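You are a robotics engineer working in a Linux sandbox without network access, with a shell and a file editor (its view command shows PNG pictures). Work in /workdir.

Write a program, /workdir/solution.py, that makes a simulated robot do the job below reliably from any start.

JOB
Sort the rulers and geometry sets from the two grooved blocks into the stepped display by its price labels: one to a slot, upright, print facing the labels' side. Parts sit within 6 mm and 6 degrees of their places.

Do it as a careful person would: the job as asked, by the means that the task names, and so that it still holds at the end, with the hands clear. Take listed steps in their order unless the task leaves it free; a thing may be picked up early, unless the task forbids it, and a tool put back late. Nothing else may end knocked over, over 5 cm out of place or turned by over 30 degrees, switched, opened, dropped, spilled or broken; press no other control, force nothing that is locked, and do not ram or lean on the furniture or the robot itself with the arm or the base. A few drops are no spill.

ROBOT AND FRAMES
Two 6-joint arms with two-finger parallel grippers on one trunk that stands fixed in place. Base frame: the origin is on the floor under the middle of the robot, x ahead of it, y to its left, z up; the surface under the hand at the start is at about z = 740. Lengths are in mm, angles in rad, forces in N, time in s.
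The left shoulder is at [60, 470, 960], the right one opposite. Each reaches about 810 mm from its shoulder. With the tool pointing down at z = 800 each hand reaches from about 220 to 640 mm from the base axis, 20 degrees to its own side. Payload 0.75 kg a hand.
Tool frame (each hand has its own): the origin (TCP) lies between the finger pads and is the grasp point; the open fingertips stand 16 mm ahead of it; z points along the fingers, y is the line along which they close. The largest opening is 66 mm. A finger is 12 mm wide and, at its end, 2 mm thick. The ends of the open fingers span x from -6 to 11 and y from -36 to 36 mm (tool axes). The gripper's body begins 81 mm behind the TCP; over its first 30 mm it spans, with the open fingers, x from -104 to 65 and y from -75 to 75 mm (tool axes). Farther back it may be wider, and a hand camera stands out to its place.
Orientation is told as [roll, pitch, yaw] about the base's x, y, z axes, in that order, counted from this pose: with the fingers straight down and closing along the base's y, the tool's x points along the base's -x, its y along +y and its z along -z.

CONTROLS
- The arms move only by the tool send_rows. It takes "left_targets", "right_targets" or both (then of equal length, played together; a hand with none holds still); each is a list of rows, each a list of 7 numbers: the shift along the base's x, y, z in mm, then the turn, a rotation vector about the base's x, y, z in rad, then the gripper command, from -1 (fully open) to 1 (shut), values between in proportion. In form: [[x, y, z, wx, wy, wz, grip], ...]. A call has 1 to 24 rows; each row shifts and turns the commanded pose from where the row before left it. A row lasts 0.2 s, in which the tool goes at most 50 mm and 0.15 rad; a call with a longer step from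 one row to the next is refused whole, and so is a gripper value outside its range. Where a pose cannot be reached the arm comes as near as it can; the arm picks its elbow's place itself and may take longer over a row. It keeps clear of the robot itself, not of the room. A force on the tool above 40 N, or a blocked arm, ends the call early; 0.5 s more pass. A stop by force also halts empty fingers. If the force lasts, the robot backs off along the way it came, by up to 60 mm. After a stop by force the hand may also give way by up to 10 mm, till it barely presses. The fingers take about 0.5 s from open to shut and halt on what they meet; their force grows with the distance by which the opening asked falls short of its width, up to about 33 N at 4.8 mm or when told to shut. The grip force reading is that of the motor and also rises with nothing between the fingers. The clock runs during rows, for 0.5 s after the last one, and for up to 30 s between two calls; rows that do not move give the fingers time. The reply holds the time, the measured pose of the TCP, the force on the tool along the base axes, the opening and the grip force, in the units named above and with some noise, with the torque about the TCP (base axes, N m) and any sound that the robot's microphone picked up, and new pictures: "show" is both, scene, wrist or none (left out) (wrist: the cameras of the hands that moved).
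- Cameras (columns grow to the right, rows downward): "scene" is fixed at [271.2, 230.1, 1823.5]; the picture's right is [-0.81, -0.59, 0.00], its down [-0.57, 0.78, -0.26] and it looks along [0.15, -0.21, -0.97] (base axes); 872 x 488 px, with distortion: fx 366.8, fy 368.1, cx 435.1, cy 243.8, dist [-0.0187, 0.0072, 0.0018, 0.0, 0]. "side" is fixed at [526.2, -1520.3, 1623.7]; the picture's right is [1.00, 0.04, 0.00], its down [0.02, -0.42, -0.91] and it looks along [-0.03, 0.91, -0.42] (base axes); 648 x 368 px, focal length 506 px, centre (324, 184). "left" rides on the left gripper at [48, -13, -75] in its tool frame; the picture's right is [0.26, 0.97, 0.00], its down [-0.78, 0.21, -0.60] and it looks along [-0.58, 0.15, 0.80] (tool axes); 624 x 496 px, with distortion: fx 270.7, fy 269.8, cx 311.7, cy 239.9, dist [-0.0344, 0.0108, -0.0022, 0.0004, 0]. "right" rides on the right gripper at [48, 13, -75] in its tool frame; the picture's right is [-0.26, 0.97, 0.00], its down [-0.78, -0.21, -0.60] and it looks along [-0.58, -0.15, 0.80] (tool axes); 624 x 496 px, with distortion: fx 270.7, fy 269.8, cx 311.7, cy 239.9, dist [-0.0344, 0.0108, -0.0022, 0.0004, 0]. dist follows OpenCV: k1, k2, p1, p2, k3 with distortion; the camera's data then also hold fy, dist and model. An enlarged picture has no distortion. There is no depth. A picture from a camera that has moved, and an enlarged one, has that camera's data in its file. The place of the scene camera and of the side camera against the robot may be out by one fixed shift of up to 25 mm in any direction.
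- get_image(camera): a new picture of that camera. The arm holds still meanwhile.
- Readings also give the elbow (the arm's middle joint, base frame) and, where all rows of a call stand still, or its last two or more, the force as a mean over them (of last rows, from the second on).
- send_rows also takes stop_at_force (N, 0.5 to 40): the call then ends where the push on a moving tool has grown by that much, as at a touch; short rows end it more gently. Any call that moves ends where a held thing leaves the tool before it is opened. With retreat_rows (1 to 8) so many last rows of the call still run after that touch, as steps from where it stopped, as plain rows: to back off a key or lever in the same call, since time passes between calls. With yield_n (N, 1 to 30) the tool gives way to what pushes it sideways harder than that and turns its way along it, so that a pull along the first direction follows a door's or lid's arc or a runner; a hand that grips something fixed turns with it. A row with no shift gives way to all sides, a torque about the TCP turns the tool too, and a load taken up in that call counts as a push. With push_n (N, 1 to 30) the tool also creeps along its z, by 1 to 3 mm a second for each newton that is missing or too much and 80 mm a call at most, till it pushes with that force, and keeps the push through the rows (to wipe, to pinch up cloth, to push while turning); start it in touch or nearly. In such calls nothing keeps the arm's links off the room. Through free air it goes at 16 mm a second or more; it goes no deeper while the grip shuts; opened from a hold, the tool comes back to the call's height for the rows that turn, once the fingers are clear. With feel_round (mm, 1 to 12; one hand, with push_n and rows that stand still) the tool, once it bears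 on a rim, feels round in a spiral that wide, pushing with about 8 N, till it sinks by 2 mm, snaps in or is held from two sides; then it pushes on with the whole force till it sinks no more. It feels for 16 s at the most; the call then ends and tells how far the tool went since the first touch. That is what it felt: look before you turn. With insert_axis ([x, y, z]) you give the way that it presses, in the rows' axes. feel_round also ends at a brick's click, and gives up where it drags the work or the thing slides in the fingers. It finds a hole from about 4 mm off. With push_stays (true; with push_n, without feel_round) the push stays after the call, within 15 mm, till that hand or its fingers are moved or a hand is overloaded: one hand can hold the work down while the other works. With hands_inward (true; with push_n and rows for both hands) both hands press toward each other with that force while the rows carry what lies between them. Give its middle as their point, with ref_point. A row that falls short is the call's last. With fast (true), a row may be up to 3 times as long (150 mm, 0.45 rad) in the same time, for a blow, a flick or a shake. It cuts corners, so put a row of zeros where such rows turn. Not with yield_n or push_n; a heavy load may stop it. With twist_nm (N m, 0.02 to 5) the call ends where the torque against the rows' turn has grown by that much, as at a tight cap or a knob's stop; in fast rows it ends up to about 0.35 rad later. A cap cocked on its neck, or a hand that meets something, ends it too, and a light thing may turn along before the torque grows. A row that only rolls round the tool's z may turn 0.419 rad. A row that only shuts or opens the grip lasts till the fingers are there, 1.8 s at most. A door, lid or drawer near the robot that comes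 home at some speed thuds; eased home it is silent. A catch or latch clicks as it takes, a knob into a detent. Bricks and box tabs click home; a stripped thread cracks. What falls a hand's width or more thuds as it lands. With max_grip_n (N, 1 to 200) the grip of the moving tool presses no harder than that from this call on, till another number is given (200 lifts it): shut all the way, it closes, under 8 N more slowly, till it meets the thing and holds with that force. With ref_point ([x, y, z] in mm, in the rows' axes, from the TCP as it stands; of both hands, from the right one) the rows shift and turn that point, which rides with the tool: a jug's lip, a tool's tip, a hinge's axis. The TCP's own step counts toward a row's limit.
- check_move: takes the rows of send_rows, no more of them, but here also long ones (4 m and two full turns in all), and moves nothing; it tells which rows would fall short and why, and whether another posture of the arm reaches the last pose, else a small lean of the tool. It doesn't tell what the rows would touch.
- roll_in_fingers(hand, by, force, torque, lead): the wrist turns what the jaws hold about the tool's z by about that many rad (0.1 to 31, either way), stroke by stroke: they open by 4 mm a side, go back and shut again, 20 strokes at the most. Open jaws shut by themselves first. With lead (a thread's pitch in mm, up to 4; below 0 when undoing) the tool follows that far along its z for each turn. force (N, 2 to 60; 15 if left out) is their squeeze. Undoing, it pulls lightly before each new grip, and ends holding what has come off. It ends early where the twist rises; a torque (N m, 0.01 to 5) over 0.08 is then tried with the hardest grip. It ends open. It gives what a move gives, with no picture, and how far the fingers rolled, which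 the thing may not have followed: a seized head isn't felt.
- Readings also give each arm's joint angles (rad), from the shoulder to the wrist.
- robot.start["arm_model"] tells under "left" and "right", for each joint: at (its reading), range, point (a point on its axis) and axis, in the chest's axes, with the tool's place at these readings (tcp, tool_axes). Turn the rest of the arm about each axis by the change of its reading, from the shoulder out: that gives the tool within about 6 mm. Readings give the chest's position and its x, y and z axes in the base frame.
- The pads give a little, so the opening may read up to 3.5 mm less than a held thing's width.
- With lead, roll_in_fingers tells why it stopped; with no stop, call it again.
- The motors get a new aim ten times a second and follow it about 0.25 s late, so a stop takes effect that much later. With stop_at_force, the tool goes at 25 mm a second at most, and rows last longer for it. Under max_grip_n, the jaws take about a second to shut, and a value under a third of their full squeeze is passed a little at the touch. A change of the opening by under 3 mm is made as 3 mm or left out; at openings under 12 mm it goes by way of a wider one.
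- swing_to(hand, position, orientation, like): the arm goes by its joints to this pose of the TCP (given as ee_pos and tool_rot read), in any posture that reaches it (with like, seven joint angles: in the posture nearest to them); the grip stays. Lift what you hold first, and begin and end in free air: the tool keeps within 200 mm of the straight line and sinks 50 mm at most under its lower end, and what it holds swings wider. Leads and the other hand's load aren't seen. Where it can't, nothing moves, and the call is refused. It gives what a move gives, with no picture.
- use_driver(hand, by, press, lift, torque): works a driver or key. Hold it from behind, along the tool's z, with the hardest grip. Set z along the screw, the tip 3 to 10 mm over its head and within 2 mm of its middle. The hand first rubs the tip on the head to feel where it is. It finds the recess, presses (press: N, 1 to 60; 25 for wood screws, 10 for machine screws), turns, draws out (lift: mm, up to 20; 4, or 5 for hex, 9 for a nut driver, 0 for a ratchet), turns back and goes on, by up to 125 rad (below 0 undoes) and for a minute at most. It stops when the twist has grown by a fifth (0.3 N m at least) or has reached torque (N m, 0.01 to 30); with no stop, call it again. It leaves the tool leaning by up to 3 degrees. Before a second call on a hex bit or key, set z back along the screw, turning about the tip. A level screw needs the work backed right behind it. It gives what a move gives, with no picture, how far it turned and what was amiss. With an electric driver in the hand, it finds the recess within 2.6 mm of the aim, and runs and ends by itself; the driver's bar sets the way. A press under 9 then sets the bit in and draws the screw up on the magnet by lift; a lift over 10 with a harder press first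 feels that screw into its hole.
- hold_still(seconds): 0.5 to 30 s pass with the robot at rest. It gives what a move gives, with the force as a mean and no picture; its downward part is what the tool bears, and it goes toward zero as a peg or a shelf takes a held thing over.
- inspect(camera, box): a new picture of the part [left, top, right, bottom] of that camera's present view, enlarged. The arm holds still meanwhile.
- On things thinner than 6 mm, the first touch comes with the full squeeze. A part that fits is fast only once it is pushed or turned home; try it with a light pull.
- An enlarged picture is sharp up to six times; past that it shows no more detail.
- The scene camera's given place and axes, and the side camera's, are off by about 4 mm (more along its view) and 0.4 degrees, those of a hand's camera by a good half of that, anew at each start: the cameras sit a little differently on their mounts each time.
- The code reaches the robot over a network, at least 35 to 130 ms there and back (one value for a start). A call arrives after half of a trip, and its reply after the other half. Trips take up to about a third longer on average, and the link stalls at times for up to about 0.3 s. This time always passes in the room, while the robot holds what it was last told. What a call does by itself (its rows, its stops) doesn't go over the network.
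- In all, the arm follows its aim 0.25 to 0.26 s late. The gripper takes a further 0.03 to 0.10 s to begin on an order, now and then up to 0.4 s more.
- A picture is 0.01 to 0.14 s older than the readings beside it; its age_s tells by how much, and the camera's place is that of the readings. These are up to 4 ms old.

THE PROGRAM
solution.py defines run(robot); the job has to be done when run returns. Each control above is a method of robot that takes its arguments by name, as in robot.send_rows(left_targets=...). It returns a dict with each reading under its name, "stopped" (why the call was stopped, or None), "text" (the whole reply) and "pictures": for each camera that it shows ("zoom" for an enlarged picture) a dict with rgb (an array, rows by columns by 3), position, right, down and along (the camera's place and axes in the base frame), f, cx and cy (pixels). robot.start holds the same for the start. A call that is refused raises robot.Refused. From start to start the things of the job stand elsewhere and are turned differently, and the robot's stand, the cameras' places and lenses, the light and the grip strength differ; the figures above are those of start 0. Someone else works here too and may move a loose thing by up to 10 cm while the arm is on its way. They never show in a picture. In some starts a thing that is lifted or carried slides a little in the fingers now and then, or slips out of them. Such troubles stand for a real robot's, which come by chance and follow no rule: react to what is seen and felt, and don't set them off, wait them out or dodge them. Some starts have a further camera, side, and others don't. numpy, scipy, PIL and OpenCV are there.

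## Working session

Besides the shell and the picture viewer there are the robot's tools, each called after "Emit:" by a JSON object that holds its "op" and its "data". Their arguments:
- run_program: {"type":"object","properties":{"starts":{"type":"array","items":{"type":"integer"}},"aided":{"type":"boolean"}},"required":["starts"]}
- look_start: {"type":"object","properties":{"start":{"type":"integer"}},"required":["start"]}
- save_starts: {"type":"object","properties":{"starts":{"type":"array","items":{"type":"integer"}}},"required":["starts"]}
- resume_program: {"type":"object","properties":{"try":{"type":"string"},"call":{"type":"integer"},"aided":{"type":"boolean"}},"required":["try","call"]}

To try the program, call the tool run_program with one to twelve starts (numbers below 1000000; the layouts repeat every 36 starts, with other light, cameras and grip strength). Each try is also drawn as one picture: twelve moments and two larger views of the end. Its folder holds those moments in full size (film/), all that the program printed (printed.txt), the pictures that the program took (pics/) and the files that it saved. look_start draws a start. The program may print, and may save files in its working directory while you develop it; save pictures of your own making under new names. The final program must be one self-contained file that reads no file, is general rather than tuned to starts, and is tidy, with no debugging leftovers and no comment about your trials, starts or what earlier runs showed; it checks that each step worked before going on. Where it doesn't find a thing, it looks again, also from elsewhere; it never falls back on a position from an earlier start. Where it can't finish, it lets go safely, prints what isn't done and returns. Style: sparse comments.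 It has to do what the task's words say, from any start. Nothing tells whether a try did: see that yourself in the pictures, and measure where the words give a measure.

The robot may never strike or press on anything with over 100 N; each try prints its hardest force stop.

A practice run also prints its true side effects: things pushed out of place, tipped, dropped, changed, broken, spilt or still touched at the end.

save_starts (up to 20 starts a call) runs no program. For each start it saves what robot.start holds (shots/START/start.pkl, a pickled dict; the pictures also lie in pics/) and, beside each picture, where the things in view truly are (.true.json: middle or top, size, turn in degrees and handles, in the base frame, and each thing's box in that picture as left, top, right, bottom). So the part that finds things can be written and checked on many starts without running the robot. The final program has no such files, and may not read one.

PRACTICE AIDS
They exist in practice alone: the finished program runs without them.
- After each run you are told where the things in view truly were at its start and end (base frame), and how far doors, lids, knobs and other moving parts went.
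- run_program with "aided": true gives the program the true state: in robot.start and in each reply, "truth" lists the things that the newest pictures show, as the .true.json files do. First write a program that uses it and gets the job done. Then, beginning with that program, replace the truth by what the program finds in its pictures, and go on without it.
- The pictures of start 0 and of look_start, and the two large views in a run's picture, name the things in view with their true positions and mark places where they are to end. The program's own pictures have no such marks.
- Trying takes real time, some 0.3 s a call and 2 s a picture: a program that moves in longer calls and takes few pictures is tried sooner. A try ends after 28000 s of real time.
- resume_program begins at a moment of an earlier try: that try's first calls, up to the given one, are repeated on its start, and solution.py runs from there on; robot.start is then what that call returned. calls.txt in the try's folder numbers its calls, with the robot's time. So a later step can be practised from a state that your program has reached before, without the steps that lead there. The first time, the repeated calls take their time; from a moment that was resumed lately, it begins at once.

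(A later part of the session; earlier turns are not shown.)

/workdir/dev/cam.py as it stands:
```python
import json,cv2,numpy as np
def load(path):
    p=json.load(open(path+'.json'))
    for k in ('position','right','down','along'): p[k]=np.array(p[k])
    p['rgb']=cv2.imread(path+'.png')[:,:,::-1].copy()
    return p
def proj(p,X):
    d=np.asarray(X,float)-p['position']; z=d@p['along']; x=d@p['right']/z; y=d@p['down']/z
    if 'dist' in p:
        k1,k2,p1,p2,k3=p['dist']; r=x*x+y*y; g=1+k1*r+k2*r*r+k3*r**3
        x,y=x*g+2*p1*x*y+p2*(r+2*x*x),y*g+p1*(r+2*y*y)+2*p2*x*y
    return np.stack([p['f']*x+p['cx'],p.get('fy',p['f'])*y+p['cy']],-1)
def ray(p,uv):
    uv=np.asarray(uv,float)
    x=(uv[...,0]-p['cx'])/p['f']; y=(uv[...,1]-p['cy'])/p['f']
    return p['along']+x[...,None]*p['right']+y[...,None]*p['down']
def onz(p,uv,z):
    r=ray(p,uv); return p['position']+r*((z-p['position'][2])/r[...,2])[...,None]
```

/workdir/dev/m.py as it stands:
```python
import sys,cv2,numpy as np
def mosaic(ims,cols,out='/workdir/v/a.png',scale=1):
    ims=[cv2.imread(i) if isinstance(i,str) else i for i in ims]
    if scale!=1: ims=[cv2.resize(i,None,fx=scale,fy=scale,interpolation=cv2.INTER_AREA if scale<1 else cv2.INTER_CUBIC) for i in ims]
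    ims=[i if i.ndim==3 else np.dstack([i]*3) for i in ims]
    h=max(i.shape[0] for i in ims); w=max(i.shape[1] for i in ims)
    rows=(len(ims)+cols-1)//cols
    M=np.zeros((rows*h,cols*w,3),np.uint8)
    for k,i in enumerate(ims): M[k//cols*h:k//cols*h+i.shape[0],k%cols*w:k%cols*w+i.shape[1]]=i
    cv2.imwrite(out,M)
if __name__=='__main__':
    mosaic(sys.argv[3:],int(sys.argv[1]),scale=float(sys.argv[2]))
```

```bash
cd /workdir; ls; ls dev; wc -l dev/p[0-9]_*.py; cat solution.py; cat dev/lib.py
```

```text
dev
lay.py
pics
runs
shots
solution.py
start0
v
__pycache__
at2.py
atlas.py
base0.py
cam.py
ed.py
fitblock.py
fitgeo.py
lib.py
ls.sh
m.py
mock.py
mock0.py
ov.py
p1_geom.py
p2_vision.py
p3_print.py
p4_motion.py
p5_world.py
p6_plan.py
p7_look.py
p8_job.py
pm.sh
reach.py
rec.py
replay.py
signs.pkl
stub_job.txt
t1.py
t10.py
t11.py
t12.py
t13.py
t14.py
t15.py
t16.py
t2.py
t20.py
t21.py
t22.py
t23.py
t24.py
t25.py
t26.py
t27.py
t28.py
t29.py
t3.py
t30.py
t31.py
t32.py
t4.py
t5.py
t6.py
t7.py
t8.py
t9.py
   365 dev/p1_geom.py
   359 dev/p2_vision.py
   217 dev/p3_print.py
   247 dev/p4_motion.py
   164 dev/p5_world.py
   320 dev/p6_plan.py
   288 dev/p7_look.py
   324 dev/p8_job.py
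  2284 total
import sys,traceback; sys.path.insert(0,'/workdir/dev')
from lib import *
def run(robot):
    job=Job(begin(robot))
    try: job.run()
    except Exception as e: log(traceback.format_exc()); print(repr(e))
    print('placed',sum(i.slot is not None for i in job.world.items))
import glob,os,json,pickle,time,sys
_src=''.join(open(f).read() for f in sorted(glob.glob('/workdir/dev/p[0-9]_*.py')))
open('/tmp/all_src.py','w').write(_src) if not os.path.exists('/tmp/all_src.py') or open('/tmp/all_src.py').read()!=_src else 0
exec(compile(_src,'/tmp/all_src.py','exec'))
from m import mosaic
from cam import load
np.set_printoptions(suppress=True,precision=2,linewidth=160)
def truth(s): return json.load(open(f'/workdir/shots/{s}/pics/000_scene.true.json'))['things']
def true_display(s):
    D=[t for t in truth(s) if t['name']=='stepped display'][0]; return on_table(*D['centre'][:2],np.radians(D['yaw']))
def true_blocks(s):
    from fitblock import blockpose
    return [on_table(*c,y) for c,y in (blockpose(s,1),blockpose(s,-1))]
def true_item(x):
    R=about(2,np.radians(x['yaw']))@about(0,np.radians(x['tilt']-90))
    return pose(np.array(x['centre'])-R[:,2]*SIZES[x['name']][2]/2,R)
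def true_items(s): return [(x['name'],true_item(x)) for x in truth(s) if x['name'] in SIZES]
ARR={'left block':[('l',20.5,3,1),('s',50.3,2,1),('v',-60,3,1),('l',-54.5,2,-1),('s',-49.8,0,1),('v',45.2,0,-1),('g',30,1,1)],
     'right block':[('l',-61.3,3,1),('s',-55,2,1),('l',55.2,2,1),('s',50,0,-1),('v',-40,0,1),('g',34.7,3,1),('g',-25,1,-1)]}
KN={k[0]:k for k in SIZES}
def known_items(name,flip=False):
    out=[]
    for k,x,g,f in ARR[name]:
        lean=np.radians(2.4 if k=='g' else 4.6); R=about(0,-lean)@about(2,0 if f>0 else np.pi)
        T=pose([x,GROOVE_Y[g]-(1.0 if k=='g' else 1.5),9],R)
        out.append(Item(KN[k],name,pose(R=about(2,np.pi))@T if flip else T))
    return out
class Dummy:
    def __init__(s,n): s.start=pickle.load(open(f'/workdir/shots/{n}/start.pkl','rb'))
def true_world(n,robot=None):
    w=World(robot or Dummy(n)); C=w.calibration
    for name,T in zip(THINGS,[true_display(n)]+true_blocks(n)): C.put(name,T,1)
    w.items=known_items('left block')+known_items('right block'); w.unexplored=[]
    w.sign=sign_box(pickle.load(open('/workdir/dev/signs.pkl','rb'))[n],w.frame('display')); w.left_wall=max(600,w.frame('left block')[1,3]+235)
    return w
def gname(k):
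    h,g=HOLDS[k]; G=GRASPS['long ruler'][g]; return f"{h[0].upper()}{np.degrees(np.arctan2(-G[0,2],-G[2,2])):.0f}/{(G[:3,:3]@PAD+G[:3,3])[2]-236:.0f}{'f' if g%2 else ''}"
LOG={'f':None,'rec':None}
def log(*a):
    if LOG['f'] is None: return
    r=LOG['rec']
    with np.printoptions(precision=1): print(r.n if r else '',*a,file=LOG['f'],flush=True)
def begin(robot):
    from rec import Rec
    r=Rec(robot); LOG.update(f=open('log.txt','w'),rec=r); return r
# dev: record every view with the state of the world
VIEWS=[]
def state(w): return dict(things={n:w.frame(n) for n in THINGS},tools={h:w.frame(h) for h in HANDS},items=[(i.kind,i.holder,w.pose(i),i.slot) for i in w.items],fixed=w.fixed_boxes() if w.sign is not None else [])
def dump(kind,view,w,**k):
    if LOG['f'] is None: return
    with open('views.pkl','ab') as f: pickle.dump(dict(what=kind,n=LOG['rec'].n,pic=LOG.get('pic',-1),camera=view.camera,T=view.T,given=view.given,balls=view.balls,**state(w),**k),f)
if 'Eyes' in globals():
    _ph,_ma=Eyes.photograph,Eyes.match
    def _photograph(s,*a,**k):
        v=_ph(s,*a,**k); LOG['pic']=v.pic=LOG.get('pic',-1)+1; dump('photo',v,s.world,caller=sys._getframe(1).f_code.co_name+'/'+sys._getframe(2).f_code.co_name); return v
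    def _match(s,v,thing,*a,**k):
        r=_ma(s,v,thing,*a,**k); dump('match',v,s.world,thing=thing,ok=r,of=v.pic); return r
    Eyes.photograph,Eyes.match=_photograph,_match
def picture(f):
    j=json.load(open(f[:-4]+'.json')); j=j.get('camera',j) if isinstance(j.get('camera'),dict) else j
    return j
def pic_files(folder): return sorted(glob.glob(folder+'/pics/*.png'),key=lambda f:int(os.path.basename(f).split('_')[0]))
def run_pics(folder): return [f[:-4] for f in pic_files(folder) if not os.path.basename(f).startswith('000_')]
class Replay:
    class Refused(Exception): pass
    def __init__(s,folder):
        from rec import calls
        s.C=calls(folder); s.k=0; s.P=run_pics(folder); s.start=dict(s.C[0][3],pictures={c:load(f'{folder}/pics/000_{c}') for c in ('scene','left','right')})
    def __getattr__(s,name):
        def g(**kw):
            s.k+=1
            if s.k>=len(s.C): raise EOFError
            n,nm,k,r,dt,note=s.C[s.k]; assert nm==name,(s.k,nm,name); r=dict(r)
            if name in('get_image','inspect'): r['pictures']={'zoom' if name=='inspect' else kw['camera']:load(s.P.pop(0))}
            return r
        return g
def views(folder):
    """dumped records; each with its View (.T as estimated)"""
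    f=open(folder+'/views.pkl','rb'); P=run_pics(folder); out=[]
    while True:
        try: d=pickle.load(f)
        except Exception: break
        if d['what']=='photo': d['file']=P[d['pic']]; d['ok']=None; out.append(d)
        elif d['what']=='match': out[d['of']].update({k:v for k,v in d.items() if k not in('what','n','pic')})
    return out
def view_of(d):
    v=View(load(d['file']),d['balls']); v.T=d['T']; v.camera=d['camera']; return v
_FIRST={}
def dev_first(*k):
    _FIRST[k]=_FIRST.get(k,0)+1; return _FIRST[k]<=1
def dev_truth(w,item):
    t=getattr(LOG['rec'],'truth',None)
    if not t: return
    t=t['things'] if isinstance(t,dict) else t
    c=apply(w.pose(item),[0,0,SIZES[item.kind][2]/2]); k=[x for x in t if x['name']==item.kind]
    if k:
        x=min(k,key=lambda x:np.linalg.norm(c-x['centre'])); log('truth',item.kind,(np.array(x['centre'])-c)@w.pose(item)[:3,:3],x['yaw'],x['tilt'],{a:b for a,b in x.items() if a not in('name','centre','size','yaw','tilt','box')})
```

```bash
cd /workdir/dev; cat p1_geom.py
```

```text
"""Sorts rulers and geometry sets from two grooved blocks into the stepped display."""
import copy
import functools
import itertools
from dataclasses import dataclass

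import cv2
import numpy as np
from scipy.ndimage import gaussian_filter1d
from scipy.optimize import least_squares
from scipy.spatial.transform import Rotation

# ---------------------------------------------------------------- the things

TABLE = 740.0
UP = np.array([0.0, 0.0, 1.0])

# An item's frame: origin in the middle of its foot, z up, print toward -y.
SIZES = {'long ruler': (38, 3, 236), 'short ruler': (36, 3, 186),
         'violet ruler': (40, 3, 198), 'geometry set': (94, 4, 212)}

# The display's frame: origin under its middle, labels toward -y.
DISPLAY_HALF = (180.0, 84.0)
STEP_Y = (-63.0, -21.0, 21.0, 63.0)
STEP_Z = (52.0, 67.0, 82.0, 97.0)
COLUMNS = ((-140.0, 22.0, 4.0), (-64.0, 21.0, 4.0), (12.0, 23.0, 4.0), (116.0, 50.0, 4.7))
SLOTS = [(c, r) for c in range(4) for r in range(4) if r > 0 or c < 2]
SLOT_DEPTH = 44.0

BLOCK_HALF = (95.0, 100.0)
BLOCK_TOP = 45.0
GROOVE_Y = (-78.0, -26.0, 26.0, 78.0)
GROOVE_HALF = (87.0, 3.0)
GROOVE_DEPTH = 36.0
SIGN_HALF, SIGN_LEAN = 210.0, 0.29

# ---------------------------------------------------------------- poses


def unit(v):
    v = np.asarray(v, float)
    return v / np.linalg.norm(v, axis=-1, keepdims=True)


def about(axis, angle):
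    angle = np.asarray(angle, float)
    i, j = (axis + 1) % 3, (axis + 2) % 3
    R = np.zeros(angle.shape + (3, 3))
    R[..., axis, axis] = 1
    R[..., i, i] = R[..., j, j] = np.cos(angle)
    R[..., j, i] = np.sin(angle)
    R[..., i, j] = -R[..., j, i]
    return R


def turn(vector):
    return Rotation.from_rotvec(vector).as_matrix()


def turn_vector(R):
    return Rotation.from_matrix(R).as_rotvec()


def pose(p=(0, 0, 0), R=np.eye(3)):
    p, R = np.asarray(p, float), np.asarray(R, float)
    T = np.zeros(np.broadcast_shapes(p.shape[:-1], R.shape[:-2]) + (4, 4))
    T[..., :3, :3], T[..., :3, 3], T[..., 3, 3] = R, p, 1
    return T


def inverse(T):
    R = np.swapaxes(T[..., :3, :3], -1, -2)
    return pose(-(R @ T[..., :3, 3:])[..., 0], R)


def apply(T, points):
    points = np.asarray(points, float)
    shift = T[..., :3, 3] if points.ndim == 1 else T[..., None, :3, 3]
    return points @ np.swapaxes(T[..., :3, :3], -1, -2) + shift


def shifted(T, shift):
    return pose(T[..., :3, 3] + shift, T[..., :3, :3])


def nudged(T, x):
    return T @ pose(x[:3], turn(x[3:6]))


def on_table(x, y, yaw):
    return pose([x, y, TABLE], about(2, yaw))


def yaw_of(T):
    return np.arctan2(T[1, 0], T[0, 0])


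def gap(A, B):
    return np.linalg.norm(A[:3, 3] - B[:3, 3]), np.linalg.norm(turn_vector(A[:3, :3] @ B[:3, :3].T))


def step_between(A, B):
    return np.r_[B[:3, 3] - A[:3, 3], turn_vector(B[:3, :3] @ A[:3, :3].T)]


def between(A, B, fractions):
    f = np.asarray(fractions, float)[:, None]
    R = turn(f * turn_vector(B[:3, :3] @ A[:3, :3].T)) @ A[:3, :3]
    return pose(A[:3, 3] + f * (B[:3, 3] - A[:3, 3]), R)


def shape_of(thing):
    return thing.split()[-1]


def footprint(shape, T):
    a, b = DISPLAY_HALF if shape == 'display' else BLOCK_HALF
    return apply(T, [[-a, -b, 0], [a, -b, 0], [a, b, 0], [-a, b, 0]])


def slot_mouth(slot):
    return np.array([COLUMNS[slot[0]][0], STEP_Y[slot[1]], STEP_Z[slot[1]]])


# ---------------------------------------------------------------- the arms

HANDS = ('left', 'right')
SIDE = {'left': 1.0, 'right': -1.0}
OTHER = {'left': 'right', 'right': 'left'}
TOOL_DOWN = np.diag([-1.0, 1.0, -1.0])
UPPER_ARM = np.array([59.55, 0.0, 300.0])
FOREARM, HAND_LENGTH = 300.0, 199.75
# The wrist always stays bent the same way, so that each pose has one posture.
LOW = np.array([-1.75, -1.3, 0.52, -2.95, 0.25, -2.95])
HIGH = np.array([1.75, 1.18, 2.75, 2.95, 2.1, 2.95])


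def shoulder(hand):
    return np.array([60.0, 470.0 * SIDE[hand], 960.0])


def links(hand, q):
    s = -SIDE[hand]
    upper = about(2, s * q[..., 0]) @ about(1, q[..., 1])
    fore = upper @ about(1, q[..., 2])
    tool = fore @ about(2, s * q[..., 3]) @ about(1, q[..., 4]) @ about(2, s * q[..., 5])
    elbow = shoulder(hand) + upper @ UPPER_ARM
    wrist = elbow + FOREARM * fore[..., 2]
    return elbow, wrist, pose(wrist + HAND_LENGTH * tool[..., 2], tool)


def forward(hand, q):
    return links(hand, np.asarray(q, float))[2]


def posture(hand, T):
    """Joint angles for tool poses, and whether they lie within the limits."""
    s, upper = -SIDE[hand], np.linalg.norm(UPPER_ARM)
    w = T[..., :3, 3] - HAND_LENGTH * T[..., :3, 2] - shoulder(hand)
    azimuth, d = np.arctan2(w[..., 1], w[..., 0]), np.linalg.norm(w, axis=-1)
    crook = np.arctan2(UPPER_ARM[0], UPPER_ARM[2])
    bend = np.arccos(np.clip((d * d - upper ** 2 - FOREARM ** 2) / (2 * upper * FOREARM), -1, 1))
    lean = (np.arctan2(np.hypot(w[..., 0], w[..., 1]), w[..., 2]) - crook
            - np.arctan2(FOREARM * np.sin(bend), upper + FOREARM * np.cos(bend)))
    M = np.swapaxes(about(2, azimuth) @ about(1, lean + bend + crook), -1, -2) @ T[..., :3, :3]
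    q = np.stack([s * azimuth, lean, bend + crook, s * np.arctan2(M[..., 1, 2], M[..., 0, 2]),
                  np.arccos(np.clip(M[..., 2, 2], -1, 1)), s * np.arctan2(M[..., 2, 1], -M[..., 2, 0])], -1)
    return q, ((q >= LOW) & (q <= HIGH)).all(-1)


def stretch(hand, T):
    return np.linalg.norm(T[..., :3, 3] - HAND_LENGTH * T[..., :3, 2] - shoulder(hand), axis=-1)


CAMERA_MOUNT = {'left': pose([47.65, -12.6, -74.9], turn([-0.5439, -0.4184, 1.2642])),
                'right': pose([47.75, 12.6, -75.8], turn([-0.4482, -0.5824, 1.7596]))}


# ---------------------------------------------------------------- bodies, as balls (x, y, z, radius) and boxes

FINGER = np.array([[2, 0.5, 12, 4.5], [-3, 3, 2, 5], [6, 3, 2, 5], [-6, 5.5, -10, 7], [9, 5.5, -10, 7],
                   [-9, 10, -24, 9], [13, 10, -24, 9], [-13, 14, -40, 11], [1, 14, -40, 11], [15, 14, -40, 11],
                   [-15, 16, -58, 12], [0, 16, -58, 12], [14, 16, -58, 12]], float)
GRIPPER = np.array([[2, y, -88, 22] for y in (-58, -35, -12, 12, 35, 58)]
                   + [[-12, 0, -115, 28], [0, 0, -150, 34], [0, 0, -195, 38], [-50, 0, -122, 16],
                      [-95, 0, -114, 28], [-78, 0, -122, 28], [30, 0, -86, 14]], float)


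def body_balls(hand):
    return np.vstack([GRIPPER, [[49, -13 * SIDE[hand], -78, 15]]])


def hand_balls(hand, opening):
    finger = FINGER + [0, opening / 2, 0, 0]
    return np.vstack([finger, finger * [1, -1, 1, 1], body_balls(hand)])


def item_balls(kind, T):
    width, thick, height = SIZES[kind]
    x, z = np.meshgrid(np.linspace(2 - width / 2, width / 2 - 2, 2 + width // 40),
                       np.linspace(2, height - 2, 12))
    return np.c_[apply(T, np.c_[x.ravel(), np.zeros(x.size), z.ravel()]), np.full(x.size, thick / 2 + 0.5)]


def arm_balls(hand, q, carried):
    """Centres (poses x balls x 3) and radii of an arm with the balls that ride on its tool."""
    elbow, wrist, T = links(hand, np.atleast_2d(q))
    f = np.linspace(0, 0.85, 6)[:, None]
    fore = elbow[:, None] + f * (wrist - elbow)[:, None]
    upper = shoulder(hand) + f[::2] * (elbow - shoulder(hand))[:, None]
    return (np.concatenate([apply(T, carried[:, :3]), fore, upper], 1),
            np.r_[carried[:, 3], np.full(6, 38.0), np.full(3, 62.0)])


def box(T, centre, half):
    return T @ pose(centre), np.asarray(half, float)


def item_box(kind, T, grow=0.0):
    size = np.array(SIZES[kind], float)
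    return box(T, [0, 0, size[2] / 2], size / 2 + [0, grow, 0])


def display_boxes(T):
    return [box(T, [0, y, z / 2], [DISPLAY_HALF[0], 21, z / 2]) for y, z in zip(STEP_Y, STEP_Z)]


def block_box(T):
    return box(T, [0, 0, BLOCK_TOP / 2], [*BLOCK_HALF, BLOCK_TOP / 2])


def box_gaps(centres, radii, boxes):
    """Least distance from each set of balls to each box (poses x boxes)."""
    into = inverse(np.array([b[0] for b in boxes])).astype(np.float32)
    half = np.array([b[1] for b in boxes], np.float32)
    n, m = centres.shape[:2]
    flat = centres.reshape(-1, 3).astype(np.float32)
    over = [np.abs(flat @ into[:, k, :3].T + into[:, k, 3]) - half[:, k] for k in range(3)]
    d = np.sqrt(sum(np.maximum(o, 0) ** 2 for o in over))
    return (d.reshape(n, m, -1) - radii[None, :, None].astype(np.float32)).min(1)


def ball_gaps(centres, radii, others, other_radii):
    a, b = centres.astype(np.float32), others.astype(np.float32)
    square = (a * a).sum(-1)[..., None] + (b * b).sum(-1)[..., None, :] - 2 * a @ np.swapaxes(b, -1, -2)
    return (np.sqrt(np.maximum(square, 0)) - radii[:, None] - other_radii).min((-1, -2))


class Space:
    """What one arm, with its load, has to keep clear of."""

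    def __init__(self, hand, carried, boxes, other=None):
        self.hand, self.carried, self.boxes, self.other = hand, carried, boxes, other

    def clearance(self, q):
        centres, radii = arm_balls(self.hand, q, self.carried)
        clear = box_gaps(centres[:, :-3], radii[:-3], self.boxes).min(1)
        if self.other is not None:
            clear = np.minimum(clear, ball_gaps(centres, radii, *self.other) - 8)
        n = len(self.carried)
        ahead = self.carried[:, 2] > -140
        own = ball_gaps(centres[:, :n][:, ahead], radii[:n][ahead], centres[:, n:], radii[n:])
        return np.where(own < 0, own, np.minimum(clear, own + 25))

    def clearance_at(self, T):
        q, ok = posture(self.hand, T.reshape(-1, 4, 4))
        clear = np.full(len(q), -100.0)
        if ok.any():
            clear[ok] = self.clearance(q[ok])
        return clear


# ---------------------------------------------------------------- paths

LEVER = np.array([550.0, 550.0, 450.0, 300.0, 350.0, 220.0])


def joint_line(a, b, spacing):
    n = int(np.ceil(np.linalg.norm((b - a) * LEVER) / spacing)) + 1
    return np.linspace(a, b, max(n, 2))


def free_path(space, start, goal, margin, rng, tries=700):
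    """Corners of a path in joint space, by two trees that grow toward each other."""
    def run(a, b):
        line = joint_line(a, b, 22)
        blocked = np.flatnonzero(space.clearance(line[1:]) < margin)
        return (b, True) if not len(blocked) else (line[max(blocked[0] - 1, 0)], False)

    def grow(tree, target, limit):
        nodes, parents = tree
        far = np.linalg.norm((np.array(nodes) - target) * LEVER, axis=1)
        k = int(far.argmin())
        q, whole = run(nodes[k], nodes[k] + (target - nodes[k]) * min(1, limit / max(far[k], 1e-6)))
        if not whole and np.linalg.norm((q - nodes[k]) * LEVER) < 20:
            return None, False
        nodes.append(q)
        parents.append(k)
        return q, whole

    def branch(tree):
        k, out = len(tree[0]) - 1, []
        while k >= 0:
            out.append(tree[0][k])
            k = tree[1][k]
        return out

    if run(start, goal)[1]:
        return [start, goal]
    trees = [([start], [-1]), ([goal], [-1])]
    for k in range(tries):
        a, b = trees[k % 2], trees[1 - k % 2]
        near = (start, goal, (start + goal) / 2)[rng.integers(3)]
        target = np.clip(near + rng.normal(size=6) * rng.uniform(60, 450) / LEVER, LOW, HIGH)
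        q, _ = grow(a, target, 450)
        if q is not None and grow(b, q, np.inf)[1]:
            path = branch(trees[0])[::-1] + branch(trees[1])[1:]
            break
    else:
        return None
    for _ in range(30):
        if len(path) < 3:
            break
        i, j = np.sort(rng.choice(len(path) - 1, 2, replace=False))
        a = path[i] + (path[i + 1] - path[i]) * rng.choice([0, rng.random()])
        b = path[j + 1] + (path[j] - path[j + 1]) * rng.choice([0, rng.random()])
        if run(a, b)[1]:
            path = path[:i + 1] + [a, b] + path[j + 1:]
            path = [q for k, q in enumerate(path) if k == 0 or np.abs(q - path[k - 1]).max() > 1e-6]
    return path


def way_out(space, q, margin, rng):
    """Postures that lead from a tight place to one with the given margin."""
    path, clear = [q], space.clearance(q)[0]
    floor = min(clear - 1.5, 0.6 * margin)
    while clear < margin + 1 and len(path) < 60:
        T = forward(space.hand, path[-1])
        ways = unit(np.vstack([UP, -T[:3, 2], unit(rng.normal(size=(40, 3))) + 0.2 * UP]))
        steps = np.arange(1, 11) * 7.0
        poses = shifted(T, ways[:, None] * steps[:, None])
        qs, _ = posture(space.hand, poses)
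        c = space.clearance_at(poses).reshape(len(ways), -1)
        c[np.abs(np.diff(qs, axis=1, prepend=np.broadcast_to(path[-1], (len(ways), 1, 6)))).max(-1) > 0.3] = -100
        open_so_far = np.minimum.accumulate(c, axis=1) >= floor
        gain = np.where(open_so_far, np.minimum(c, margin + 2) - 0.03 * steps, -100)
        i, j = np.unravel_index(gain.argmax(), gain.shape)
        if gain[i, j] == -100 or c[i, j] < clear + 0.3:
            break
        path.extend(qs[i, :j + 1])
        clear = c[i, j]
    return path, clear


def route(space, start, goal, rng, margin=28.0):
    """Dense postures from start to goal, or None."""
    for wanted in (margin, 0.7 * margin, 0.5 * margin):
        (head, a), (tail, b) = way_out(space, start, wanted, rng), way_out(space, goal, wanted, rng)
        middle = free_path(space, head[-1], tail[-1], min(wanted, a - 0.5, b - 0.5), rng)
        if middle is not None and min(a, b) > 4:
            corners = head[:-1] + middle + tail[-2::-1]
            return np.vstack([start] + [joint_line(p, q, 8)[1:] for p, q in zip(corners, corners[1:])])
    return None
```

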